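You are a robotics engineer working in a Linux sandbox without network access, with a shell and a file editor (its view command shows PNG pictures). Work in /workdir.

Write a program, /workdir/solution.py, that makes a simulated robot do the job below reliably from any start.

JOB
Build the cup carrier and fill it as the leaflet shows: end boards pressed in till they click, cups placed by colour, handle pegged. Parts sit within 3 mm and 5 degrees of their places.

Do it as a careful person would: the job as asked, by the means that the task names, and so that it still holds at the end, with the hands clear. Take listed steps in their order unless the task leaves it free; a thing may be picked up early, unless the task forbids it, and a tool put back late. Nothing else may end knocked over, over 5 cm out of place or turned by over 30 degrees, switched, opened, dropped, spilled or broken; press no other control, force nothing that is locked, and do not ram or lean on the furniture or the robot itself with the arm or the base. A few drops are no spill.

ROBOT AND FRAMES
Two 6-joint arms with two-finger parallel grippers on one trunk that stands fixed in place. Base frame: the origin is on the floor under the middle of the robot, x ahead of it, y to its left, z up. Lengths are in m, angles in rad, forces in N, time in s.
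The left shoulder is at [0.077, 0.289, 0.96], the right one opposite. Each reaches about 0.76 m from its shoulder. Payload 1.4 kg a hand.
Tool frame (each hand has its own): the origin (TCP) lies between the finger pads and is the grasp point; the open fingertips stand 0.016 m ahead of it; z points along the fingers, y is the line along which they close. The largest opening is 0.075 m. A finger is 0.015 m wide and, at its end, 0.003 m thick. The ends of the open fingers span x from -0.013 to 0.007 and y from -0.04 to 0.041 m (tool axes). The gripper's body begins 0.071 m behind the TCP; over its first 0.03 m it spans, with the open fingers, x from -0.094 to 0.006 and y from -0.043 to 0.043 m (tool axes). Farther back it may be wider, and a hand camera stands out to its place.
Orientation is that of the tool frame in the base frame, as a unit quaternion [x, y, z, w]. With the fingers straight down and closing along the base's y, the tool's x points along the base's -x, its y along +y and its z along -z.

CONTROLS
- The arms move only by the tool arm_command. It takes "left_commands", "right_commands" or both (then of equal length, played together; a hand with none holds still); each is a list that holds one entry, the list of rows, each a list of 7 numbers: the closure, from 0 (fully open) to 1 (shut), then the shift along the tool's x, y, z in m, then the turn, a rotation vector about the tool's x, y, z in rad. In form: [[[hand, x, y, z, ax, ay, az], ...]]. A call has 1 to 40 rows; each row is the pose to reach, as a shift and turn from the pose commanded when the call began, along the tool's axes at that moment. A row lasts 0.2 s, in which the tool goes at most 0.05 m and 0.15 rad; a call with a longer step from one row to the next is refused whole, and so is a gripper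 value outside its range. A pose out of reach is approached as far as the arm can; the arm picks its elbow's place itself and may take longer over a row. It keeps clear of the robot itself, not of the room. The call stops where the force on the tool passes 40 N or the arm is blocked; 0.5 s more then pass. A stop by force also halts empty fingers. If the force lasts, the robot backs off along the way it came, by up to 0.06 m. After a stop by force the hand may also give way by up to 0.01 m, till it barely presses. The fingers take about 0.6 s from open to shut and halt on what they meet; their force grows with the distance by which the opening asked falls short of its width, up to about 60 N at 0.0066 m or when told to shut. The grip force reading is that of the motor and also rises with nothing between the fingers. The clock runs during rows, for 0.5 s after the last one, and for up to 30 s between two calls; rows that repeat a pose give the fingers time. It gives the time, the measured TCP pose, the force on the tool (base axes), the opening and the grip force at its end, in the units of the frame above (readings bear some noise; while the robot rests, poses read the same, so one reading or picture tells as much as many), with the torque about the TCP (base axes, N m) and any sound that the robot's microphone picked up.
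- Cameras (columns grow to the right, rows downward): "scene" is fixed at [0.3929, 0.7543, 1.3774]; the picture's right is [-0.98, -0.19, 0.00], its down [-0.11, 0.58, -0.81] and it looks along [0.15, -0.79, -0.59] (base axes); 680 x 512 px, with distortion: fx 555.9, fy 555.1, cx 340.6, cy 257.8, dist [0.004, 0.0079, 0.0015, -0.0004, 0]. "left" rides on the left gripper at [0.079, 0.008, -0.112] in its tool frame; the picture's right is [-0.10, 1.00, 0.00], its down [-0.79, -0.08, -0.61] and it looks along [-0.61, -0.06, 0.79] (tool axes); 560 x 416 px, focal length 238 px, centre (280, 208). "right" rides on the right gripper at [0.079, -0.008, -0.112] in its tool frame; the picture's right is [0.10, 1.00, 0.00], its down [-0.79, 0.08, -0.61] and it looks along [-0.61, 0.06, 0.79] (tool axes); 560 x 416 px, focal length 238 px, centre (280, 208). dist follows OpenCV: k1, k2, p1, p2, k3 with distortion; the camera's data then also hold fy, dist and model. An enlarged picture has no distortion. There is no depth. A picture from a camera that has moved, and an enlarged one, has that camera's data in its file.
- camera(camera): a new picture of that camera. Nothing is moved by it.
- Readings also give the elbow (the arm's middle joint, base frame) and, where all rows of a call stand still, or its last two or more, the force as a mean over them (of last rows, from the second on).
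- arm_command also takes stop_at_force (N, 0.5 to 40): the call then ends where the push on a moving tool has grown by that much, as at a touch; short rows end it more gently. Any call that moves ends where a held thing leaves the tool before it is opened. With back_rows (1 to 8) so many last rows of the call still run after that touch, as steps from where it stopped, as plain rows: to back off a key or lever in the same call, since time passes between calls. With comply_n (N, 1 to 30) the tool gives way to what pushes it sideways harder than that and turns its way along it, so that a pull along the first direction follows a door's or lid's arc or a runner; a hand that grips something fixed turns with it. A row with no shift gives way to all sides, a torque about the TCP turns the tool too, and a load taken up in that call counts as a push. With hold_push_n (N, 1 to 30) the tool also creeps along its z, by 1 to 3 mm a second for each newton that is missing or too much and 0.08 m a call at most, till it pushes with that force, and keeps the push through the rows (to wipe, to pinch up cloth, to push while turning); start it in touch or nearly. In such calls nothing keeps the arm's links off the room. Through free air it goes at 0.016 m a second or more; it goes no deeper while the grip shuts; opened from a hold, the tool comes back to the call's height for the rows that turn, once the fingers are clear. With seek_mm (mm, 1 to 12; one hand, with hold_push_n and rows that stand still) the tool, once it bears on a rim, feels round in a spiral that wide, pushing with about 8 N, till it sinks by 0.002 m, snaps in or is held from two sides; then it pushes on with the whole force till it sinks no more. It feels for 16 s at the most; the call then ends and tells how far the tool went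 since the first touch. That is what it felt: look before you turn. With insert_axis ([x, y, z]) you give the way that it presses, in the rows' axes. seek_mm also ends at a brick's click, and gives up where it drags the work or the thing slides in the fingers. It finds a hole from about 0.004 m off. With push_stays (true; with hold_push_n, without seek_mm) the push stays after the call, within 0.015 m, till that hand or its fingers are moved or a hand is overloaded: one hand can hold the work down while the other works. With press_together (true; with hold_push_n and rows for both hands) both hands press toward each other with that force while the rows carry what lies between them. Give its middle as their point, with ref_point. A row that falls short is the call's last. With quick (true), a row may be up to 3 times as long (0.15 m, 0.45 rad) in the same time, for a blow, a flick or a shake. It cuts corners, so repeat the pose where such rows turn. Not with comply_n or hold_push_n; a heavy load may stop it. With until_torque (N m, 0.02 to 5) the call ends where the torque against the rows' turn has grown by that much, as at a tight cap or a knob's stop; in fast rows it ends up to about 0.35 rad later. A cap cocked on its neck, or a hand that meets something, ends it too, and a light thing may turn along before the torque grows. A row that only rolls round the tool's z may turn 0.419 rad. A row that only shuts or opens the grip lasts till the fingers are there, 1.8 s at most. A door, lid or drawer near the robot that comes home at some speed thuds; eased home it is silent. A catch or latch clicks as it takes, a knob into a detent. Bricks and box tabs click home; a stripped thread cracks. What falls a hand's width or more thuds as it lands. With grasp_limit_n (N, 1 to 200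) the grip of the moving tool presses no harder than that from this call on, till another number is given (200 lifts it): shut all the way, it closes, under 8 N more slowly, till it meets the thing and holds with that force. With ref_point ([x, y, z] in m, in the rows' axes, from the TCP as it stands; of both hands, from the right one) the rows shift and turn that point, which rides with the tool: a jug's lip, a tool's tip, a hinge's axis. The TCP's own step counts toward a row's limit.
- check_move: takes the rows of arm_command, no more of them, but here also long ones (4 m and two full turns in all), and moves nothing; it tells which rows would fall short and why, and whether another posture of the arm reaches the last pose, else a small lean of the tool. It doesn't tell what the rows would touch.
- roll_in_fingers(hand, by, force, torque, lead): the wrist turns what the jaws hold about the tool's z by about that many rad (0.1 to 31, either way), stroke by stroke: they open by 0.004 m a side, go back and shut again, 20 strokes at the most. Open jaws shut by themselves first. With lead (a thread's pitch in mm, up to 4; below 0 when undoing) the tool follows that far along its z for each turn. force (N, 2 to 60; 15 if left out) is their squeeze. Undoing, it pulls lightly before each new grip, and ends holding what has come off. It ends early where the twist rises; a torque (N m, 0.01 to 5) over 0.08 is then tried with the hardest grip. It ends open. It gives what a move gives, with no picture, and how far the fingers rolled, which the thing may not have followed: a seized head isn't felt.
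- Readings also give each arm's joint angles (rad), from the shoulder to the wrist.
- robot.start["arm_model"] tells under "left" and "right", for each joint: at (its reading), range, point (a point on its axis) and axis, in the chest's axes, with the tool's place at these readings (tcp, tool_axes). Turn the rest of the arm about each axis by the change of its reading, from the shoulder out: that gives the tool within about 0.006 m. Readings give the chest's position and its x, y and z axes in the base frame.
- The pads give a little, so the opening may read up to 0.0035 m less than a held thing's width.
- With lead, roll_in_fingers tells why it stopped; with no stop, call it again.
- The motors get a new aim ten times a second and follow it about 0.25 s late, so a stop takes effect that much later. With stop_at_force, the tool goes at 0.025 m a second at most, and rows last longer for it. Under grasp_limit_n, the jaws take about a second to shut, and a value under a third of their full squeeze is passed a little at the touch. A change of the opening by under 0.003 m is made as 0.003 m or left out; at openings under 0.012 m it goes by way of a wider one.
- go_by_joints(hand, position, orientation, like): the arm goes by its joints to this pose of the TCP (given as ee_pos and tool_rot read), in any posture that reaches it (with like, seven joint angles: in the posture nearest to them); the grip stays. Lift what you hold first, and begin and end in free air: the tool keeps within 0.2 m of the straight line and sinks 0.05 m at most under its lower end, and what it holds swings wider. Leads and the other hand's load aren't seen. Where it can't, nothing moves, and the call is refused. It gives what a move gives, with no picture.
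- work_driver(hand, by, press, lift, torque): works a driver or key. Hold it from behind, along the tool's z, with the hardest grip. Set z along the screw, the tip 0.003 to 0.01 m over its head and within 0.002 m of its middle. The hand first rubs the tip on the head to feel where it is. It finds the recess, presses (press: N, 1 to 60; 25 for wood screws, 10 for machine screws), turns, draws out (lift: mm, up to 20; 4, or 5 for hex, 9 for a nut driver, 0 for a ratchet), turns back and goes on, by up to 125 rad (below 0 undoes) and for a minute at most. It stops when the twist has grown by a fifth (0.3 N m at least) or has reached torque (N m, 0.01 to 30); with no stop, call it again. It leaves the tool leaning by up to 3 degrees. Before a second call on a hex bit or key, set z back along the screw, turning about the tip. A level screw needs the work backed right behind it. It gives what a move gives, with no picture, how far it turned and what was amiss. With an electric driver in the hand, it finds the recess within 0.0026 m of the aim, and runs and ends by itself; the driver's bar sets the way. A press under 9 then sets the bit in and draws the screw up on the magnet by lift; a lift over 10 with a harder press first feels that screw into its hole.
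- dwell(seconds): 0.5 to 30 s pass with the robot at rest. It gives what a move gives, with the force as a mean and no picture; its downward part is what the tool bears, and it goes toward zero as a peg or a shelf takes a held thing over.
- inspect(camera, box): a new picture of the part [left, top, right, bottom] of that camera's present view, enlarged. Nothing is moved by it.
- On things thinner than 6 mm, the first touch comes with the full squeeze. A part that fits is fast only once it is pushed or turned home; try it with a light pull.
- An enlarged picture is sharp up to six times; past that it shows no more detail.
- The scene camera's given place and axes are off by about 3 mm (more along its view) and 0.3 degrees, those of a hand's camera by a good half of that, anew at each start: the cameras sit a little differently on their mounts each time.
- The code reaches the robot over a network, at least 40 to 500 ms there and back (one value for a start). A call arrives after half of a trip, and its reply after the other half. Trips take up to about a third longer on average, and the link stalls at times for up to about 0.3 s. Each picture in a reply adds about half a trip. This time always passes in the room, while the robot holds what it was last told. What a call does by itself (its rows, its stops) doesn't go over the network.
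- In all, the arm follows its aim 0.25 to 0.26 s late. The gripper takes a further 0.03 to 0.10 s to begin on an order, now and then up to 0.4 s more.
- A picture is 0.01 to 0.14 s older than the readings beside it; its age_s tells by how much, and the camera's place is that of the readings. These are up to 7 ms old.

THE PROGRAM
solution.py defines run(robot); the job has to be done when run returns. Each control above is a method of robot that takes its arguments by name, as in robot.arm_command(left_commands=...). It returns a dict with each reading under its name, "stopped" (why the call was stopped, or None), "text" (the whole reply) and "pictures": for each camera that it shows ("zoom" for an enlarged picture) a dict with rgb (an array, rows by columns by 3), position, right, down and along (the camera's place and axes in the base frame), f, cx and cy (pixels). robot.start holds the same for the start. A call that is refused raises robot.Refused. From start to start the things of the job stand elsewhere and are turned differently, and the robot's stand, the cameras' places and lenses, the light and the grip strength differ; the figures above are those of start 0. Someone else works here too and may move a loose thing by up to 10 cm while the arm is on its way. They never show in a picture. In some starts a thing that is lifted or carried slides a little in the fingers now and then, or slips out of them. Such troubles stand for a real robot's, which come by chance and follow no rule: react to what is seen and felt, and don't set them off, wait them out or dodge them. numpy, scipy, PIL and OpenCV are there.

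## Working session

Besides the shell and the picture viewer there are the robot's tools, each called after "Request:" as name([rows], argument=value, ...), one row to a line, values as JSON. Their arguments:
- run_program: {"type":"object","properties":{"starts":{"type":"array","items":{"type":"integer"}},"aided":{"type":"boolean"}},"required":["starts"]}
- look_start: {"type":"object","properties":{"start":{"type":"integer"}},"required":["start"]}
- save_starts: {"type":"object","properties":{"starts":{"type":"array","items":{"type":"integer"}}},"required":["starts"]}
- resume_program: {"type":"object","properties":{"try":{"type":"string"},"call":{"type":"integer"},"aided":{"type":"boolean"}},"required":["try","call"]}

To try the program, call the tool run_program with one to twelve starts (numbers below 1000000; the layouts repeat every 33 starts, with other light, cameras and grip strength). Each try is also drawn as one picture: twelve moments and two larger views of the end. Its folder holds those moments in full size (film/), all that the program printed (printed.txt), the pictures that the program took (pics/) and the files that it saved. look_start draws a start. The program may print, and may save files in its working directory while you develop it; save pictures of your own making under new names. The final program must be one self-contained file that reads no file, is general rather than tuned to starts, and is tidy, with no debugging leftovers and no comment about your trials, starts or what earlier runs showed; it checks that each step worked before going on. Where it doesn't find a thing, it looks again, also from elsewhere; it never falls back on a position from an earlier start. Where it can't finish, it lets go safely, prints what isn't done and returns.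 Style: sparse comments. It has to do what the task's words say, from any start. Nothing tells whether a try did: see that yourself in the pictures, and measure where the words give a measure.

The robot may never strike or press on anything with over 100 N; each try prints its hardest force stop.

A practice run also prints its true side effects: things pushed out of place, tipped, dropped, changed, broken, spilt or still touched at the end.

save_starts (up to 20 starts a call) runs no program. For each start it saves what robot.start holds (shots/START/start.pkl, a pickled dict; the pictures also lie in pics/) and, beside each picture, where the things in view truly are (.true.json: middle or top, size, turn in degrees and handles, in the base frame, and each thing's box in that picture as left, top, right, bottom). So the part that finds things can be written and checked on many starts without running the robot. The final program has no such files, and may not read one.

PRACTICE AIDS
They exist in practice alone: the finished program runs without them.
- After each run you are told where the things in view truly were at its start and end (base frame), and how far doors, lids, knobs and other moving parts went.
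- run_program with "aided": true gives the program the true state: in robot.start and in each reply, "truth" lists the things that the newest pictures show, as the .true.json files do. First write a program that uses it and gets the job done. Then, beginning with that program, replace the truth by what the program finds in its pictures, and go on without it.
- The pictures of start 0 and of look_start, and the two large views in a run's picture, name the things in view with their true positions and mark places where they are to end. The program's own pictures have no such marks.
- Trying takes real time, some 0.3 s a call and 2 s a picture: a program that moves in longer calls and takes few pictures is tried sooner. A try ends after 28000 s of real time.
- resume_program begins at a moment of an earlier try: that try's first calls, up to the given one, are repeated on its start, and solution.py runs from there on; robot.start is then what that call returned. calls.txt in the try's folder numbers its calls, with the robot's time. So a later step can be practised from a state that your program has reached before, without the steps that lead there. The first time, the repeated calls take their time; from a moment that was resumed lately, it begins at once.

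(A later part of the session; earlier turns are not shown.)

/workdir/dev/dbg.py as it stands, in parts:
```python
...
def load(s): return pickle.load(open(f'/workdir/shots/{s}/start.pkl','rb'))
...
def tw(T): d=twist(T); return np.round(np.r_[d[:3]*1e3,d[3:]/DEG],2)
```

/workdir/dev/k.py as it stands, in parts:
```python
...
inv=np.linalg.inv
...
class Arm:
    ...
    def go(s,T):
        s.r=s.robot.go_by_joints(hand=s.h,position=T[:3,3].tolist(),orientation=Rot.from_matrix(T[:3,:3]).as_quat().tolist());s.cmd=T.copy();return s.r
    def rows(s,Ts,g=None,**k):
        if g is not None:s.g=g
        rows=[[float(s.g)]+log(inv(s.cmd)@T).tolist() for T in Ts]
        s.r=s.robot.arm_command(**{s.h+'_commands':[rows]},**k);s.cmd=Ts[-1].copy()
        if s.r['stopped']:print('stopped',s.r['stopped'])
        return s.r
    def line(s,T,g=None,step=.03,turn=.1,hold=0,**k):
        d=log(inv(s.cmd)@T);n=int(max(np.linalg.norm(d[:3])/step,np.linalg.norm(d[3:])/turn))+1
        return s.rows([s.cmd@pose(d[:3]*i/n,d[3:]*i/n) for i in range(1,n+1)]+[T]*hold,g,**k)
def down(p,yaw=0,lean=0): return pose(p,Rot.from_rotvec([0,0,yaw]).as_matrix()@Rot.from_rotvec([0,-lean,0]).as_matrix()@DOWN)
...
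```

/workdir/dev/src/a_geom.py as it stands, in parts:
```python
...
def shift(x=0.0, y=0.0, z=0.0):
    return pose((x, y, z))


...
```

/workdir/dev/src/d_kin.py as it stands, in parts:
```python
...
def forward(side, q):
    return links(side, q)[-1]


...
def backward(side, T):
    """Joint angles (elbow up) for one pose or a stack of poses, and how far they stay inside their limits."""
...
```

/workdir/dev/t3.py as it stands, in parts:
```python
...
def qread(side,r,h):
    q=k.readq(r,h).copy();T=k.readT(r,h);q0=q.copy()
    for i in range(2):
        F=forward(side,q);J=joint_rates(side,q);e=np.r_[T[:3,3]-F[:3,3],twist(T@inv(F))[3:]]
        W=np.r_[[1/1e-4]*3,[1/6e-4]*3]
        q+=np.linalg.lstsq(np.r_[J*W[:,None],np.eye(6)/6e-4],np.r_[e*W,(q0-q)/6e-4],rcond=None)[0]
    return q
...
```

```bash
cd /workdir/dev; cat > ../solution.py <<'E'
import sys; sys.path.insert(0,'/workdir/dev')
from t3 import *
def run(robot):
    h,side='left',1
    a=k.Arm(robot,h);k.Arm(robot,'right').go(k.down([.25,-.5,1.0]))
    T=k.down([.44,.05,.85],-.3,.25);a.go(shift(z=.05)@T);a.line(T);q0=backward(side,T)[0]
    log_=[]
    def rec(tag):
        q=qread(side,a.r,h);log_.append((tag,(q-q0)*1e3,tw(inv(T)@forward(side,q))))
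    for i in range(8): a.rows([T]*2);rec('zero')
    for i in range(10): a.rows([T@shift(z=1e-4*(i%2))]);rec('tiny')
    for i in range(10): a.rows([T@shift(z=1e-4*(i%2))]*5);rec('tiny5')
    band=np.array([5,18,13,6,6,8])*1e-3
    for name,n,rep,top,bot in (('dith10',10,1,2.5,.7),('dith8x2',8,2,2,.7),('dith16',16,1,2.5,.5),('dith16x2',16,2,1.8,.6)):
        for i in range(8):
            a.rows([forward(side,q0+band*np.array([1,1,-1,1,1,1])*s*(-1)**j) for j,s in enumerate(np.linspace(top,bot,n)) for _ in range(rep)]+[T]);rec(name)
    for name,kw,n in (('down2',{},2),('down8',{},8),('downF',{'stop_at_force':30},4)):
        for i in range(8):
            a.rows([T@shift(z=-.012)]*2);a.rows([T@shift(z=-.012*(1-j/n)) for j in range(1,n+1)],**kw);rec(name)
    pickle.dump(log_,open('z.pkl','wb'))
E
```

```text
(no output)
```

Request:
run_program(starts=[1], aided=true)

```text
start 1: the program crashed; ended at 0 s after 0 calls; force stops 0; side effects: none; picture: runs/009_start1/film.png
truly, at the start (base frame, m): carrier base middle [0.449, -0.005, 0.737], turned 9.0 degrees; long slat middle [0.536, 0.221, 0.761], turned -21.0 degrees; long slat middle [0.523, 0.188, 0.761], turned -21.0 degrees; long slat middle [0.51, 0.154, 0.761], turned -21.0 degrees; cross slat middle [0.562, 0.289, 0.757], turned -111.0 degrees; cross slat middle [0.549, 0.255, 0.757], turned -111.0 degrees; tall tea cup middle [0.388, -0.175, 0.766], turned 101.0 degrees; tall tea cup middle [0.407, -0.3, 0.766], turned -160.0 degrees; tall tea cup middle [0.363, -0.426, 0.766], turned 133.0 degrees; tall tea cup middle [0.469, -0.153, 0.766], turned -124.0 degrees; tall tea cup middle [0.581, -0.162, 0.766], turned -103.0 degrees; tall tea cup middle [0.524, -0.273, 0.766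], turned -42.0 degrees; handle bar middle [0.631, -0.345, 0.738], turned -85.0 degrees; handle peg middle [0.405, -0.5, 0.737], turned 46.0 degrees; handle peg middle [0.457, -0.372, 0.737], turned 55.0 degrees; end board middle [0.588, 0.356, 0.805], turned -111.0 degrees
truly, at the end (base frame, m): carrier base middle [0.449, -0.005, 0.737], turned 9.0 degrees; long slat middle [0.536, 0.221, 0.761], turned -21.0 degrees; long slat middle [0.523, 0.188, 0.761], turned -21.0 degrees; long slat middle [0.51, 0.154, 0.761], turned -21.0 degrees; cross slat middle [0.562, 0.289, 0.757], turned -111.0 degrees; cross slat middle [0.549, 0.255, 0.757], turned -111.0 degrees; tall tea cup middle [0.388, -0.175, 0.766], turned 101.0 degrees; tall tea cup middle [0.407, -0.3, 0.766], turned -160.0 degrees; tall tea cup middle [0.363, -0.426, 0.766], turned 133.0 degrees; tall tea cup middle [0.469, -0.153, 0.766], turned -124.0 degrees; tall tea cup middle [0.581, -0.162, 0.766], turned -103.0 degrees; tall tea cup middle [0.524, -0.273, 0.766], turned -42.0 degrees; handle bar middle [0.631, -0.345, 0.738], turned -85.0 degrees; handle peg middle [0.405, -0.5, 0.737], turned 46.0 degrees; handle peg middle [0.457, -0.372, 0.737], turned 55.0 degrees; end board middle [0.588, 0.356, 0.805], turned -111.0 degrees
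Traceback (most recent call last):
  File "solution.py", line 2, in <module>
    from t3 import *
  File "/workdir/dev/t3.py", line 4, in <module>
    res=pickle.load(open('cal1.pkl','rb'))
                    ~~~~^^^^^^^^^^^^^^^^^
FileNotFoundError: [Errno 2] No such file or directory: 'cal1.pkl'
```

```bash
cd /workdir/dev; python3 - <<'E'
from dbg import *
L=pickle.load(open(sorted(glob.glob('../runs/*/z.pkl'))[-1],'rb'))
for tag in dict.fromkeys(l[0] for l in L):
    Q=np.array([l[1] for l in L if l[0]==tag]);X=np.array([l[2] for l in L if l[0]==tag])
    print(tag,'q',Q.mean(0).round(1),Q.std(0).round(1),'x',X.mean(0).round(1),X.std(0).round(2))
    if tag in('tiny','down8'):print(np.c_[Q,X].round(1))
E
```

```text
Traceback (most recent call last):
  File "<stdin>", line 3, in <module>
TypeError: unhashable type: 'dict'
```

```bash
cd /workdir; ls -la . dev dev/src; wc -l dev/src/*.py dev/*.py
```

```text
.:
total 36
drwxr-xr-x  7 agent agent 4096 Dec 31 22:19 .
drwxr-xr-x 22 root  root  4096 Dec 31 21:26 ..
drwxr-xr-x  5 agent agent 4096 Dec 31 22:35 dev
drwxr-xr-x  2 agent agent 4096 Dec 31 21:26 pics
drwxr-xr-x 13 agent agent 4096 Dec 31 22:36 runs
drwxr-xr-x 35 agent agent 4096 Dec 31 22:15 shots
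-rw-r--r--  1 agent agent 1178 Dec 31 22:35 solution.py
drwxr-xr-x  3 agent agent 4096 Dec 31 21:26 start0

dev:
total 360
drwxr-xr-x 5 agent agent   4096 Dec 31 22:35 .
drwxr-xr-x 7 agent agent   4096 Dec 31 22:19 ..
drwxr-xr-x 2 agent agent   4096 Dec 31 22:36 __pycache__
-rw-r--r-- 1 agent agent 302380 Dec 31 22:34 cal1.pkl
-rw-r--r-- 1 agent agent   2257 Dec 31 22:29 dbg.py
-rw-r--r-- 1 agent agent    602 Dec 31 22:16 grid.py
-rw-r--r-- 1 agent agent   3060 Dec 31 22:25 k.py
-rw-r--r-- 1 agent agent    841 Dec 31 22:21 kin0.py
-rw-r--r-- 1 agent agent    556 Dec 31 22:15 mont.py
-rw-r--r-- 1 agent agent   1795 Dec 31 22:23 rect.py
drwxr-xr-x 2 agent agent   4096 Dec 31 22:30 src
-rw-r--r-- 1 agent agent    744 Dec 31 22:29 t1.py
-rw-r--r-- 1 agent agent   1627 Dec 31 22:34 t2.py
-rw-r--r-- 1 agent agent   2367 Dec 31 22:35 t3.py
-rw-r--r-- 1 agent agent    855 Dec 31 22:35 t4.py
-rw-r--r-- 1 agent agent   1042 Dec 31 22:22 top.py
drwxr-xr-x 2 agent agent   4096 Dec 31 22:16 v

dev/src:
total 36
drwxr-xr-x 2 agent agent  4096 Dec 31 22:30 .
drwxr-xr-x 5 agent agent  4096 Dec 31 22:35 ..
-rw-r--r-- 1 agent agent  1462 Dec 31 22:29 a_geom.py
-rw-r--r-- 1 agent agent  6717 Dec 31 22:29 b_shapes.py
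-rw-r--r-- 1 agent agent 11432 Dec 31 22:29 c_vision.py
-rw-r--r-- 1 agent agent  2500 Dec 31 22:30 d_kin.py
   78 dev/src/a_geom.py
  139 dev/src/b_shapes.py
  247 dev/src/c_vision.py
   46 dev/src/d_kin.py
   37 dev/dbg.py
   11 dev/grid.py
   56 dev/k.py
   20 dev/kin0.py
   12 dev/mont.py
   30 dev/rect.py
   17 dev/t1.py
   29 dev/t2.py
   40 dev/t3.py
   14 dev/t4.py
   20 dev/top.py
  796 total
```

```bash
cd /workdir; cat dev/src/a_geom.py dev/src/b_shapes.py dev/src/d_kin.py
```

```text
import itertools
import math

import cv2
import numpy as np
from scipy import ndimage
from scipy.spatial.transform import Rotation

MM = 1e-3
DEG = math.pi / 180
TABLE = 0.73
EX, EY, EZ = np.eye(3)
DOWN = np.diag([-1.0, 1.0, -1.0, 1.0])
norm = np.linalg.norm


class Failed(Exception):
    pass


# ---------------------------------------------------------------- poses

def unit(v):
    return v / np.maximum(norm(v, axis=-1, keepdims=True), 1e-12)


def wrap(a, period=2 * math.pi):
    return (a + period / 2) % period - period / 2


def pose(p=(0, 0, 0), r=(0, 0, 0)):
    T = np.eye(4)
    T[:3, :3] = r if np.ndim(r) == 2 else cv2.Rodrigues(np.array(r, float))[0]
    T[:3, 3] = p
    return T


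def shift(x=0.0, y=0.0, z=0.0):
    return pose((x, y, z))


def turn(x=0.0, y=0.0, z=0.0):
    return pose(r=(x, y, z))


def flat(x, y, yaw, z=TABLE):
    return pose((x, y, z), (0, 0, yaw))


def inv(T):
    out = np.eye(4)
    out[:3, :3] = T[:3, :3].T
    out[:3, 3] = -T[:3, :3].T @ T[:3, 3]
    return out


def twist(T):
    return np.r_[T[:3, 3], Rotation.from_matrix(T[:3, :3]).as_rotvec()]


def untwist(d):
    return pose(d[:3], d[3:])


def apply(T, X):
    return np.asarray(X) @ T[:3, :3].T + T[:3, 3]


def yaw_of(T):
    return math.atan2(T[1, 0], T[0, 0])


def between(A, B, s):
    return A @ untwist(s * twist(inv(A) @ B))


def spread(xy, z, tilt, yaw):
    return np.array([xy * MM, xy * MM, z * MM, tilt * DEG, tilt * DEG, yaw * DEG])
# ---------------------------------------------------------------- shapes of the parts (drawn in mm)

def trapezoids(loops, normal):
    u = unit(np.cross(normal, np.eye(3)[np.argmin(np.abs(normal))]))
    v = np.cross(normal, u)
    a = np.vstack(loops)
    b = np.vstack([np.roll(loop, -1, 0) for loop in loops])
    ua, ub = a @ u, b @ u
    cuts = np.unique(np.round(ua, 4))
    out = []
    for lo, hi in zip(cuts, cuts[1:]):
        k = (ua - (lo + hi) / 2) * (ub - (lo + hi) / 2) < 0
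        p, q = (a[k] + (b[k] - a[k]) * ((c - ua[k]) / (ub[k] - ua[k]))[:, None] for c in (lo, hi))
        order = np.argsort((p + q) @ v)
        out += [[p[i], q[i], q[j], p[j]] for i, j in zip(order[::2], order[1::2])]
    return out


def band(lower, upper):
    n = len(lower)
    return [[np.array([lower[i], lower[(i + 1) % n], upper[(i + 1) % n], upper[i]])] for i in range(n)]


def tube(rings):
    return [face for lower, upper in zip(rings, rings[1:]) for face in band(lower, upper)]


def solid(rings, holes=(), pockets=()):
    """Faces of a body lofted through rings; holes run right through it, pockets open at its last ring."""
    faces = tube(rings)
    for h in (*holes, *pockets):
        faces += tube([ring[::-1] for ring in h])
    faces.append([rings[0][::-1]] + [h[0] for h in holes])
    faces.append([rings[-1]] + [h[-1][::-1] for h in (*holes, *pockets)])
    return faces + [[h[0]] for h in pockets]


class Shape:
    """A mesh: quads that hide things, and edges with the normals of their two faces."""

    def __init__(self, faces, hue=None):
        self.hue = hue
        quads, normals, sides = [], [], {}
        for loops in faces:
            loops = [p[norm(p - np.roll(p, 1, 0), axis=1) > 1e-6] for p in loops]
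            area = np.cross(loops[0], np.roll(loops[0], -1, 0)).sum(0) if len(loops[0]) > 2 else np.zeros(3)
            if norm(area) < 1e-6:
                continue
            n = unit(area)
            simple = len(loops) == 1 and len(loops[0]) <= 4
            parts = [loops[0][[0, 1, 2, -1]]] if simple else trapezoids(loops, n)
            quads += parts
            normals += [n] * len(parts)
            for p in loops:
                keys = [tuple(x) for x in np.round(p, 4)]
                for a, b in zip(keys, keys[1:] + keys[:1]):
                    sides[a, b] = n
        edges = [(a, b, n, sides[b, a]) for (a, b), n in sides.items()
                 if a < b and (b, a) in sides and n @ sides[b, a] < 0.9995]
        self.a, self.b, self.n1, self.n2 = np.array(edges).transpose(1, 0, 2) * [[[MM]], [[MM]], [[1]], [[1]]]
        self.sharp = (self.n1 * self.n2).sum(1) < 0.87
        self.quads, self.normals = np.array(quads) * MM, np.array(normals)
        self.lo, self.hi = self.quads.min((0, 1)), self.quads.max((0, 1))
        self.centre, self.radius = (self.lo + self.hi) / 2, norm(self.hi - self.lo) / 2
        self.corners = np.array(list(itertools.product(*zip(self.lo, self.hi))))


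def oblong(hx, hy, z, x=0, y=0, cut=0):
    pts = [(hx, cut - hy), (hx, hy - cut), (hx - cut, hy), (cut - hx, hy),
           (-hx, hy - cut), (-hx, cut - hy), (cut - hx, -hy), (hx - cut, -hy)]
    return np.array([(x + a, y + b, z) for a, b in (pts if cut else pts[1::2])], float)


def circle(r, z, x=0, n=32):
    a = np.arange(n) * 2 * math.pi / n
    return np.c_[x + r * np.cos(a), r * np.sin(a), np.full(n, float(z))]


def block(x0, x1, y0, y1, z0, z1):
    return solid([oblong((x1 - x0) / 2, (y1 - y0) / 2, z, (x0 + x1) / 2, (y0 + y1) / 2) for z in (z0, z1)])


def plate(half, thick, holes=()):
    """An upright board along x from the right half of its outline: rows of (x, z, bevel, up)."""
    half = np.array([(*p, 0, 0)[:4] for p in half], float)
    x, z, bevel, up = np.vstack([half, half[::-1] * [-1, 1, 1, 1]]).T
    face = z - bevel * up
    rings = [np.c_[x, y + 0 * x, h] for y, h in
             ((thick / 2, face), (thick / 2 - bevel, z), (bevel - thick / 2, z), (-thick / 2, face))]
    return solid(rings, holes)


def notch(x, width, mouth, root, cut, bevel=0):
    up = 1 if mouth > root else -1
    h = up * width / 2
    pts = [(x + h + up * cut, mouth, bevel, up), (x + h, mouth - up * cut), (x + h, root),
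           (x - h, root), (x - h, mouth - up * cut), (x - h - up * cut, mouth, bevel, up)]
    return [p for p in pts if p[0] > 0]


def window(hx, hz, z, y):
    return oblong(hx, hz, 0, 0, z)[:, [0, 2, 1]] + [0, y, 0]


def pocket(hx, hy, x, y, cut):
    return [oblong(hx, hy, 6, x, y), oblong(hx, hy, 14 - cut, x, y), oblong(hx + cut, hy + cut, 14, x, y)]


PITCH = 62
HOLE_Z = 122
PEG_X = 107
END_EDGE = [(74, 50), (40, 66), (18.5, 100), (18.5, 131), (11.5, 138)]
CUP_WALL = [(21, 0), (23.6, 8), (24.3, 72), (21.3, 72), (20, 8)]

BASE = Shape(solid([oblong(116, 77, z, cut=5) for z in (0, 14)], pockets=(
    [pocket(107.5, 3.4, 0, y, 1) for y in (-PITCH, 0, PITCH)]
    + [pocket(4.3, 10.3, x, y, 1) for x in (-93, 93) for y in (-31, 31)])), 'wood')
LONG = Shape(plate([(106, 0, 1, -1), (107, 1), (107, 50, 1, 1)] + notch(93, 9, 50, 29, 2, 1)
                   + notch(31, 9, 50, 29, 2, 1), 6), 'wood')
CROSS = Shape(plate(notch(0, 7.2, 0, 21, 2) + notch(PITCH, 7.2, 0, 21, 2) + [(74, 0), (74, 42)], 8), 'wood')
END = Shape(plate(notch(0, 7.2, 8, 29, 2) + [(21, 8), (21, 1.5), (22.5, 0), (39.5, 0), (41, 1.5), (41, 8)]
                  + notch(PITCH, 7.2, 8, 29, 2) + [(74, 8)] + END_EDGE, 8,
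                  [[window(7.5 + c, 8.6 + c, HOLE_Z, y) for c, y in ((1.2, 4), (0, 2.8), (0, -2.8), (1.2, -4))]]),
            'wood')
BAR = Shape(solid([oblong(122, 7, z, cut=2.5) for z in (-8, 8)],
                  [[circle(r, z, x, 16) for r, z in ((3.6, -8), (3.6, 7), (4.6, 8))] for x in (-PEG_X, PEG_X)]), 'wood')
PEG = Shape(solid([circle(r, z, n=24) for r, z in
                   ((2, -25), (3.2, -23), (3.2, 0), (7, 0), (7, 21), (5, 24))]), 'red')
CUPS = {hue: Shape(solid([circle(r, z) for r, z in CUP_WALL]), hue) for hue in ('blue', 'white', 'green')}
RACK = Shape(block(-56, 56, -125, 125, 0, 20), 'dark')
STAND = Shape(solid([oblong(50, 20, z) for z in (0, 28)],
                    [[circle(4, z, x, 12) for z in (0, 28)] for x in (-25, 25)]), 'wood')

# The finger, in tool axes: (height over the TCP, its back edge in x, its thickness).
FINGER_CUTS = [(-16, -7, 2.5), (0, -22, 5), (10, -34, 7), (30, -57, 15), (45, -96, 22), (62, -96, 24)]
FINGERS = [Shape(solid([oblong((6.5 - x) / 2, t / 2, -h, (6.5 + x) / 2, side * t / 2)
                        for h, x, t in FINGER_CUTS[::-1]])) for side in (-1, 1)]
PALM = Shape(block(-96, 7, -44, 44, -90, -60) + solid([circle(30, z, -44, 8) for z in (-200, -90)]))
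BOOM = Shape(block(-15, 70, -14, 14, -128, -115) + block(68, 100, -20, 20, -138, -108))
# ---------------------------------------------------------------- the arm's joints

Q_LOW = np.array([-2.583, -1.536, 0.035, -1.536, 0.035, -2.059])
Q_HIGH = np.array([3.019, 2.059, 3.054, 1.536, 3.107, 2.059])
UPPER_ARM, FOREARM, FOREARM_BEND = 0.264, math.hypot(0.245, 0.06), math.atan2(0.06, 0.245)
WRIST_LINK, WRIST = 0.074, np.array([-0.044, 0.0, -0.1663])


def links(side, q):
    """The frames of the six joints and the tool's pose; side is 1 for the left arm, -1 for the right."""
    steps = [(shift(0.06, 0.3 * side, 0.96), turn(z=-side * q[0])), (shift(x=0.02), turn(y=q[1])),
             (shift(z=UPPER_ARM), turn(y=q[2] - math.pi / 2)), (shift(0.245, 0, 0.06), turn(y=q[3] - math.pi / 2)),
             (shift(z=-WRIST_LINK), turn(x=side * (q[4] - math.pi / 2))), (np.eye(4), turn(z=side * q[5]))]
    frames = list(itertools.accumulate((a @ b for a, b in steps), np.matmul))
    return frames + [frames[-1] @ DOWN @ pose(-WRIST)]


def forward(side, q):
    return links(side, q)[-1]


def joint_rates(side, q):
    frames = links(side, q)
    axes = np.array([sign * F[:3, k] for F, k, sign in zip(frames, (2, 1, 1, 1, 0, 2), (-side, 1, 1, 1, side, side))])
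    arms = frames[-1][:3, 3] - np.array([F[:3, 3] for F in frames[:6]])
    return np.r_[np.cross(axes, arms).T, axes.T]


def backward(side, T):
    """Joint angles (elbow up) for one pose or a stack of poses, and how far they stay inside their limits."""
    R = T[..., :3, :3]
    x, y, z = np.moveaxis(T[..., :3, 3] + R @ WRIST - [0.06, 0.3 * side, 0.96], -1, 0)
    az = np.arctan2(y, x)
    c, s = np.cos(az)[..., None], np.sin(az)[..., None]
    M = R @ DOWN[:3, :3]
    radial, sideways, up = c * M[..., 0, :] + s * M[..., 1, :], c * M[..., 1, :] - s * M[..., 0, :], M[..., 2, :]
    pitch = np.arctan2(radial[..., 2], up[..., 2])
    r, h = np.hypot(x, y) - 0.02 + WRIST_LINK * np.sin(pitch), z + WRIST_LINK * np.cos(pitch)
    cos_elbow = (r * r + h * h - UPPER_ARM ** 2 - FOREARM ** 2) / (2 * UPPER_ARM * FOREARM)
    elbow = np.arccos(np.clip(cos_elbow, -1, 1))
    q2 = np.arctan2(r, h) - np.arctan2(FOREARM * np.sin(elbow), UPPER_ARM + FOREARM * np.cos(elbow))
    q3 = elbow + FOREARM_BEND
    q = np.stack([-side * az, q2, q3, pitch + math.pi - q2 - q3,
                  math.pi / 2 - side * np.arcsin(np.clip(sideways[..., 2], -1, 1)),
                  side * np.arctan2(sideways[..., 0], sideways[..., 1])], -1)
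    return q, np.minimum(np.minimum(q - Q_LOW, Q_HIGH - q).min(-1), 3 * (0.97 - cos_elbow))
```

```bash
cd /workdir; cat dev/src/c_vision.py; cat dev/dbg.py dev/k.py
```

```text
# ---------------------------------------------------------------- fitting the shapes to pictures

class Node:
    """A frame that rides on its parent; it may carry a shape."""

    def __init__(self, name, shape=None, T=None, parent=None):
        self.name, self.shape, self.parent = name, shape, parent
        self.T = np.eye(4) if T is None else T

    def world(self):
        return self.T if self.parent is None else self.parent.world() @ self.T

    def chain(self):
        return [self] + ([] if self.parent is None else self.parent.chain())

    def attach(self, parent):
        T = self.world()
        self.parent, self.T = parent, T if parent is None else inv(parent.world()) @ T


def camera_pose(picture):
    u, _, vt = np.linalg.svd(np.c_[picture['right'], picture['down'], picture['along']])
    return pose(picture['position'], u @ vt)


def sample(image, uv):
    flat_uv = np.asarray(uv, np.float32).reshape(-1, 2)
    n = len(flat_uv)
    grid = np.zeros((n // 1024 + 1, 1024, 2), np.float32)
    grid.reshape(-1, 2)[:n] = flat_uv
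    out = cv2.remap(image, grid, None, cv2.INTER_LINEAR, borderMode=cv2.BORDER_REPLICATE)
    return out.reshape(-1, *image.shape[2:])[:n].reshape(np.shape(uv)[:-1] + image.shape[2:])


def ramp(x, lo, hi):
    return np.clip((x - lo) / (hi - lo), 0, 1)


class View:
    """A picture without distortion, taken from the frame `eye`."""

    def __init__(self, picture, eye):
        self.eye = eye
        self.f = float(picture['f'])
        self.c = np.array([picture['cx'], picture['cy']], float) - PIXEL_MIDDLE
        rgb = np.ascontiguousarray(picture['rgb'])
        self.size = np.array(rgb.shape[1::-1])
        if picture.get('dist') is not None:
            K, straight = (np.array([[self.f, 0, self.c[0]], [0, fy, self.c[1]], [0, 0, 1]])
                           for fy in (picture.get('fy', self.f), self.f))
            maps = cv2.initUndistortRectifyMap(K, np.array(picture['dist'], float), None, straight,
                                               rgb.shape[1::-1], cv2.CV_32FC1)
            rgb = cv2.remap(rgb, *maps, cv2.INTER_CUBIC, borderMode=cv2.BORDER_REPLICATE)
        self.rgb = rgb
        self.tones = {}
        self.maps = {}

    def tone(self, blur):
        if blur not in self.tones:
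            self.tones[blur] = np.log(cv2.GaussianBlur(self.rgb.astype(np.float32), (0, 0), blur) + 14)
        return self.tones[blur]

    def pixels(self, P):
        return self.f * P[..., :2] / np.maximum(P[..., 2:], 1e-3) + self.c

    def project(self, X):
        return self.pixels(apply(inv(self.eye.world()), X))

    def inside(self, uv, margin=2):
        return ((uv >= margin) & (uv <= self.size - 1 - margin)).all(-1)

    def rays(self, uv):
        uv = np.asarray(uv, float)
        return np.concatenate([(uv - self.c) / self.f, np.ones(uv.shape[:-1] + (1,))], -1)

    def on_level(self, uv, z):
        T = self.eye.world()
        d = self.rays(uv) @ T[:3, :3].T
        return T[:3, 3] + d * ((z - T[2, 3]) / d[..., 2:])

    def cast(self, P, nodes):
        """For rays through the camera points P: the nearest hit (1 is at P itself) and its node's number."""
        near, who = np.full(len(P), np.inf), np.full(len(P), -1)
        from_world = inv(self.eye.world())
        for k, node in enumerate(nodes):
            s, T = node.shape, from_world @ node.world()
            origin, d = inv(T)[:3, 3], P @ T[:3, :3] + 1e-12
            t0, t1 = (s.lo - origin) / d, (s.hi - origin) / d
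            enter, leave = np.minimum(t0, t1).max(1), np.maximum(t0, t1).min(1)
            pick = np.flatnonzero((enter <= leave) & (leave > 0) & (enter < near))
            depth = ((s.quads[:, 0] - origin) * s.normals).sum(1)
            front = depth < -1e-7
            if not len(pick) or not front.any():
                continue
            V = s.quads[front] - origin
            d = d[pick]
            walls = np.cross(V, np.roll(V, -1, 1)).transpose(1, 2, 0)
            hit = d @ walls[0] <= 1e-14
            for wall in walls[1:]:
                hit &= d @ wall <= 1e-14
            i, j = np.nonzero(hit)
            t = depth[front][j] / np.minimum((d[i] * s.normals[front][j]).sum(1), -1e-12)
            best = np.full(len(pick), np.inf)
            np.minimum.at(best, i, t)
            closer = best < near[pick]
            near[pick[closer]], who[pick[closer]] = best[closer], k
        return near, who

    def sees(self, X, nodes, slack=0.4 * MM):
        P = apply(inv(self.eye.world()), X)
        return (P[:, 2] > 0.02) & self.inside(self.pixels(P)) & (self.cast(P, nodes)[0] > 1 - slack / norm(P, axis=1))


PIXEL_MIDDLE = 0.5


class Outline:
    """Points on the edges of a node that a view can see, and the picture's edges near each of them."""

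    def __init__(self, view, node, hiders, gap):
        self.view, self.node = view, node
        s, T = node.shape, inv(view.eye.world()) @ node.world()
        sight = unit(inv(T)[:3, 3] - (s.a + s.b) / 2)
        f1, f2 = (s.n1 * sight).sum(1), (s.n2 * sight).sum(1)
        rim = (f1 > 0) != (f2 > 0)
        A, B = apply(T, s.a), apply(T, s.b)
        k = np.flatnonzero((rim | (s.sharp & (f1 > 0))) & (np.maximum(A[:, 2], B[:, 2]) > 0.03))
        length = norm(np.cross(s.b[k] - s.a[k], sight[k]), axis=1) * view.f / np.maximum((A + B)[k, 2] / 2, 0.08)
        count = np.clip(np.round(length / gap), 1, 150).astype(int)
        e = np.repeat(k, count)
        along = (np.arange(len(e)) - np.repeat(np.cumsum(count) - count, count) + 0.5) / np.repeat(count, count)
        span = np.repeat(length / count, count)
        X = s.a[e] + (s.b - s.a)[e] * along[:, None]
        ok = span > 1.2
        ok[ok] = view.sees(apply(node.world(), X[ok]), hiders)
        e = e[ok]
        self.X, self.span, self.rim = X[ok], np.minimum(span[ok], gap), rim[e]
        self.tangent, self.out = unit(s.b - s.a)[e], unit(s.n1 + s.n2)[e]
        self.weight = self.span / gap
        self.edge = e

    def locate(self):
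        T = inv(self.view.eye.world()) @ self.node.world()
        self.P = apply(T, self.X)
        return self.view.pixels(self.P)

    def aim(self):
        self.uv = self.locate()
        R = (inv(self.view.eye.world()) @ self.node.world())[:3, :3]
        self.along = unit(self.view.pixels(self.P + 1e-4 * self.tangent @ R.T) - self.uv)
        self.normal = self.along[:, ::-1] * [1, -1]
        outward = self.view.pixels(self.P + 1e-4 * self.out @ R.T) - self.uv
        self.normal *= np.where((self.normal * outward).sum(1) < 0, -1, 1)[:, None]

    def profile(self, reach, blur):
        """Strength of the picture's edges along each point's normal."""
        self.aim()
        step = max(0.5, blur * 0.6)
        pad = int(round((1.2 + blur) / step))
        offsets = np.arange(-int(reach / step) - pad, int(reach / step) + pad + 1) * step
        side = np.linspace(-0.4, 0.4, 5)[:, None, None] * self.span[:, None] * self.along
        grid = (self.uv + side)[:, :, None] + offsets[:, None] * self.normal[:, None]
        tone = sample(self.view.tone(blur), grid).mean(0)
        slope = (tone[:, pad + 1:tone.shape[1] - pad + 1] - tone[:, pad - 1:-pad - 1]) * (0.6 + blur) / step
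        grey = slope.mean(2)
        strength = np.sqrt(grey ** 2 + 1.5 * ((slope - grey[..., None]) ** 2).sum(2))
        own = hue_score(tone, self.node.shape.hue, self.view)
        inner, outer = own[:, :-2 * pad], own[:, 2 * pad:]
        fits = np.where(self.rim[:, None], inner, np.maximum(inner, outer))
        return offsets[pad:-pad], strength, 0.1 + 0.9 * fits

    def search(self, reach, blur):
        offsets, g, fits = self.profile(reach, blur)
        left, mid, right = g[:, :-2], g[:, 1:-1], g[:, 2:]
        worth = np.where((mid > left) & (mid >= right), ramp(mid, 0.015, 0.3) ** 0.7 * fits[:, 1:-1], 0)
        where = offsets[1:-1] + (offsets[1] - offsets[0]) * np.clip(
            (right - left) / np.maximum(2 * (2 * mid - left - right), 1e-9), -0.5, 0.5)
        top = np.argsort(-worth, 1)[:, :5]
        self.found, self.worth = np.take_along_axis(where, top, 1), np.take_along_axis(worth, top, 1)

    def match(self, width):
        miss = self.found - ((self.locate() - self.uv) * self.normal).sum(1)[:, None]
        w = self.worth * np.exp(-0.5 * (miss / width) ** 2)
        total = w.sum(1)
        return (w * miss).sum(1) / (total + 1e-9), total / (total + 0.12)

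    def jacobian(self, free):
        eye, P = self.view.eye.world(), self.P
        grad = np.c_[self.normal, -(self.normal * P[:, :2]).sum(1) / P[:, 2]] * (self.view.f / P[:, 2:]) @ eye[:3, :3].T
        X = apply(eye, P)
        J = np.zeros((len(P), 6 * len(free)))
        for i, node in enumerate(free):
            sign = (node in self.node.chain()) - (node in self.view.eye.chain())
            if sign:
                T = node.world()
                J[:, 6 * i:6 * i + 6] = sign * np.c_[grad @ T[:3, :3], np.cross(X - T[:3, 3], grad) @ T[:3, :3]]
        return J


COARSE = [(14, 2.0, 6, 3), (7, 1.2, 3, 1.5), (4, 0.7, 1.5, 0.7), (3, 0.7, 0.8, 0.6)]
FINE = COARSE[1:]


class Fit:
    """Moves the nodes in `free` (node: spread of its prior) till the edges of `nodes` lie on those in the views."""

    def __init__(self, views, nodes, hiders, free, stages=COARSE, priors=None, gap=9):
        order = list(free)
        priors = {**{n: n.T.copy() for n in order}, **(priors or {})}
        stiff = np.concatenate([np.maximum(free[n], 1e-6) ** -2.0 for n in order] or [np.zeros(0)])
        H = np.diag(stiff)
        for k, (reach, blur, wide, narrow) in enumerate(stages):
            if k % 2 == len(stages) % 2 or k == 0:
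                lines = [Outline(v, n, hiders, gap) for v in views for n in nodes]
                lines = [o for o in lines if len(o.X)]
            for o in lines:
                o.search(reach, blur)
            J = np.vstack([o.jacobian(order) for o in lines] or [np.zeros((0, len(stiff)))])
            for width in np.geomspace(wide, narrow, 6) if lines and order else ():
                miss, w = np.hstack([np.array(o.match(width)) * [o.weight ** 0, o.weight] for o in lines])
                w = w / (1.0 + width) ** 2
                off = np.concatenate([twist(inv(priors[n]) @ n.T) for n in order])
                H = J.T @ (J * w[:, None]) + np.diag(stiff)
                step = 1.3 * np.linalg.solve(H, J.T @ (w * miss) - stiff * off)
                for i, n in enumerate(order):
                    n.T = n.T @ untwist(step[6 * i:6 * i + 6])
        self.lines, self.order, self.covariance = lines, order, np.linalg.inv(H)
        self.cost = sum(((twist(inv(priors[n]) @ n.T) / np.maximum(free[n], 1e-6)) ** 2).sum() for n in order)
        for o in lines:
            o.hold = o.match(0.8)[1]

    def support(self, node=None, view=None):
        """The share of edge points that the pictures bear out, and their number."""
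        lines = [o for o in self.lines if node in (None, o.node) and view in (None, o.view)]
        count = sum(o.weight.sum() for o in lines)
        return sum((o.hold * o.weight).sum() for o in lines) / max(count, 1e-6), count

    def doubt(self, node):
        i = 6 * self.order.index(node)
        return np.sqrt(np.diag(self.covariance)[i:i + 6])


def hue_score(tone, hue, view):
    rg, gb = tone[..., 0] - tone[..., 1], tone[..., 1] - tone[..., 2]
    if hue == 'wood':
        return ramp(rg + gb, 0.12, 0.35)
    return np.ones_like(rg)
import glob,pickle,json,sys,time
for f in sorted(glob.glob('/workdir/dev/src/*.py')): exec(compile(open(f).read(),f,'exec'),globals())
np.set_printoptions(precision=4,suppress=True,linewidth=190)
def load(s): return pickle.load(open(f'/workdir/shots/{s}/start.pkl','rb'))
def truth(s):
    T={}
    for c in ['scene','left','right']:
        for t in json.load(open(f'/workdir/shots/{s}/pics/000_{c}.true.json'))['things']: T[(t['name'],tuple(t['centre']))]=t
    return list(T.values())
def tnodes(tr):
    N={}
    g=lambda n:[t for t in tr if t['name']==n]
    t=g('carrier base')[0];N['base']=Node('base',BASE,flat(*t['centre'][:2],t['yaw']*DEG))
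    L=g('long slat');C=g('cross slat')
    pts=np.array([t['centre'][:2] for t in sorted(L+C,key=lambda t:t['centre'][1])]);d=unit(pts[-1]-pts[0]);yaw=math.atan2(d[1],d[0])-math.pi/2
    c=pts.mean(0)+d*.036
    N['rack']=Node('rack',RACK,flat(*c,yaw))
    for i,s in enumerate([LONG]*3+[CROSS]*2+[END]*2): N[f'p{i}']=Node(f'p{i}',s,shift(0,(i-3)*.036,.006),N['rack'])
    t=g('handle bar')[0];N['bar']=Node('bar',BAR,flat(*t['centre'][:2],t['yaw']*DEG,.738))
    for i,t in enumerate(g('tall tea cup')): N[f'c{i}']=Node(f'c{i}',CUPS['white'],flat(*t['centre'][:2],0))
    return N
def draw(view,nodes,hiders,sc=2,fit=None,gain=.7):
    im=cv2.resize((255*(view.rgb/255.)**gain).astype(np.uint8),None,fx=sc,fy=sc,interpolation=cv2.INTER_CUBIC)
    for o in ([o for o in fit.lines if o.view is view] if fit else [Outline(view,n,hiders,7) for n in nodes]):
        if not len(o.X):continue
        o.aim()
        for i,(u,a,s) in enumerate(zip(o.uv,o.along,o.span)):
            col=(0,255,255) if not fit else (0,255,0) if o.hold[i]>.4 else (255,0,255)
            p,q=[tuple(np.round(((u+k*a*s*.2+.5)*sc-.5)*16).astype(int)) for k in (-1,1)]
            cv2.line(im,p,q,col,1,cv2.LINE_AA,4)
    return im
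def grid(ims,cols,f='/workdir/dev/v/a.png'):
    h=max(i.shape[0] for i in ims);w=max(i.shape[1] for i in ims)
    ims=[np.pad(i,((0,h-i.shape[0]),(0,w-i.shape[1]),(0,0))) for i in ims]
    while len(ims)%cols: ims.append(ims[0]*0)
    cv2.imwrite(f,np.vstack([np.hstack(ims[i:i+cols]) for i in range(0,len(ims),cols)])[...,::-1])
def tw(T): d=twist(T); return np.round(np.r_[d[:3]*1e3,d[3:]/DEG],2)
import numpy as np
from scipy.spatial.transform import Rotation as Rot
np.set_printoptions(precision=4,suppress=True,linewidth=170)
def pose(p=(0,0,0),r=None):
    T=np.eye(4);T[:3,3]=p
    if r is not None:T[:3,:3]=r if np.ndim(r)==2 else Rot.from_rotvec(r).as_matrix()
    return T
inv=np.linalg.inv
def rv(T): return Rot.from_matrix(T[:3,:3]).as_rotvec()
def log(T): return np.r_[T[:3,3],rv(T)]
DOWN=np.diag([-1.,1,-1])
class Kin:
    def __init__(s,side):
        g=1 if side=='left' else -1; y=.3*g
        s.P=np.array([[.06,y,.96],[.08,y,.96],[.08,y,1.224],[.325,y,1.284],[.325,y,1.21],[.325,y,1.21]])
        s.A=np.array([[0,0,-g],[0,1,0],[0,1,0],[0,1,0],[g,0,0],[0,0,g]],float)
        s.q0=np.array([0,0,np.pi/2,np.pi/2,np.pi/2,0]); s.T0=pose([.281,y,1.0437],DOWN)
        s.lo=np.array([-2.583,-1.536,.035,-1.536,.035,-2.059]);s.hi=np.array([3.019,2.059,3.054,1.536,3.107,2.059])
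    def fk(s,q,jac=False):
        T=np.eye(4);Z=[];O=[]
        for p,a,d in zip(s.P,s.A,q-s.q0):
            Z.append(T[:3,:3]@a);O.append(T[:3,:3]@p+T[:3,3])
            R=Rot.from_rotvec(a*d).as_matrix();T=T@pose(p-R@p,R)
        T=T@s.T0
        if not jac:return T
        Z=np.array(Z);return T,np.r_[np.cross(Z,T[:3,3]-np.array(O)).T,Z.T]
    def ik(s,T,q):
        q=np.array(q,float)
        for i in range(30):
            F,J=s.fk(q,True);e=np.r_[T[:3,3]-F[:3,3],rv(T@inv(F))]
            if np.abs(e).max()<1e-7:break
            d=np.linalg.solve(J.T@J+1e-6*np.eye(6),J.T@e);q+=d*min(1,.4/np.abs(d).max())
        return q
def readT(r,h): return pose(r[h+'_ee_pos'],Rot.from_quat(r[h+'_tool_rot']).as_matrix())
def readq(r,h): return np.delete(r[h+'_joint angles'],2)
class Arm:
    def __init__(s,robot,h):
        s.robot=robot;s.h=h;s.k=Kin(h);s.r=robot.start;s.cmd=readT(s.r,h);s.g=0
    def go(s,T):
        s.r=s.robot.go_by_joints(hand=s.h,position=T[:3,3].tolist(),orientation=Rot.from_matrix(T[:3,:3]).as_quat().tolist());s.cmd=T.copy();return s.r
    def rows(s,Ts,g=None,**k):
        if g is not None:s.g=g
        rows=[[float(s.g)]+log(inv(s.cmd)@T).tolist() for T in Ts]
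        s.r=s.robot.arm_command(**{s.h+'_commands':[rows]},**k);s.cmd=Ts[-1].copy()
        if s.r['stopped']:print('stopped',s.r['stopped'])
        return s.r
    def line(s,T,g=None,step=.03,turn=.1,hold=0,**k):
        d=log(inv(s.cmd)@T);n=int(max(np.linalg.norm(d[:3])/step,np.linalg.norm(d[3:])/turn))+1
        return s.rows([s.cmd@pose(d[:3]*i/n,d[3:]*i/n) for i in range(1,n+1)]+[T]*hold,g,**k)
def down(p,yaw=0,lean=0): return pose(p,Rot.from_rotvec([0,0,yaw]).as_matrix()@Rot.from_rotvec([0,-lean,0]).as_matrix()@DOWN)
def proj(p,X):
    d=X-p['position']; x=d@p['right'];y=d@p['down'];z=d@p['along']
    return np.stack([p['f']*x/z+p['cx'],p.get('fy',p['f'])*y/z+p['cy']],-1)
def zoom(robot,cam,p,X,w):
    c=proj(p,np.array(X));z=(X-p['position'])@p['along'];H,W=p['rgb'].shape[:2];w=max(w*p['f']/z/2,W/12);h=w*H/W
    return robot.inspect(camera=cam,box=[int(max(c[0]-w,0)),int(max(c[1]-h,0)),int(min(c[0]+w,W)),int(min(c[1]+h,H))])['pictures']['zoom']
```

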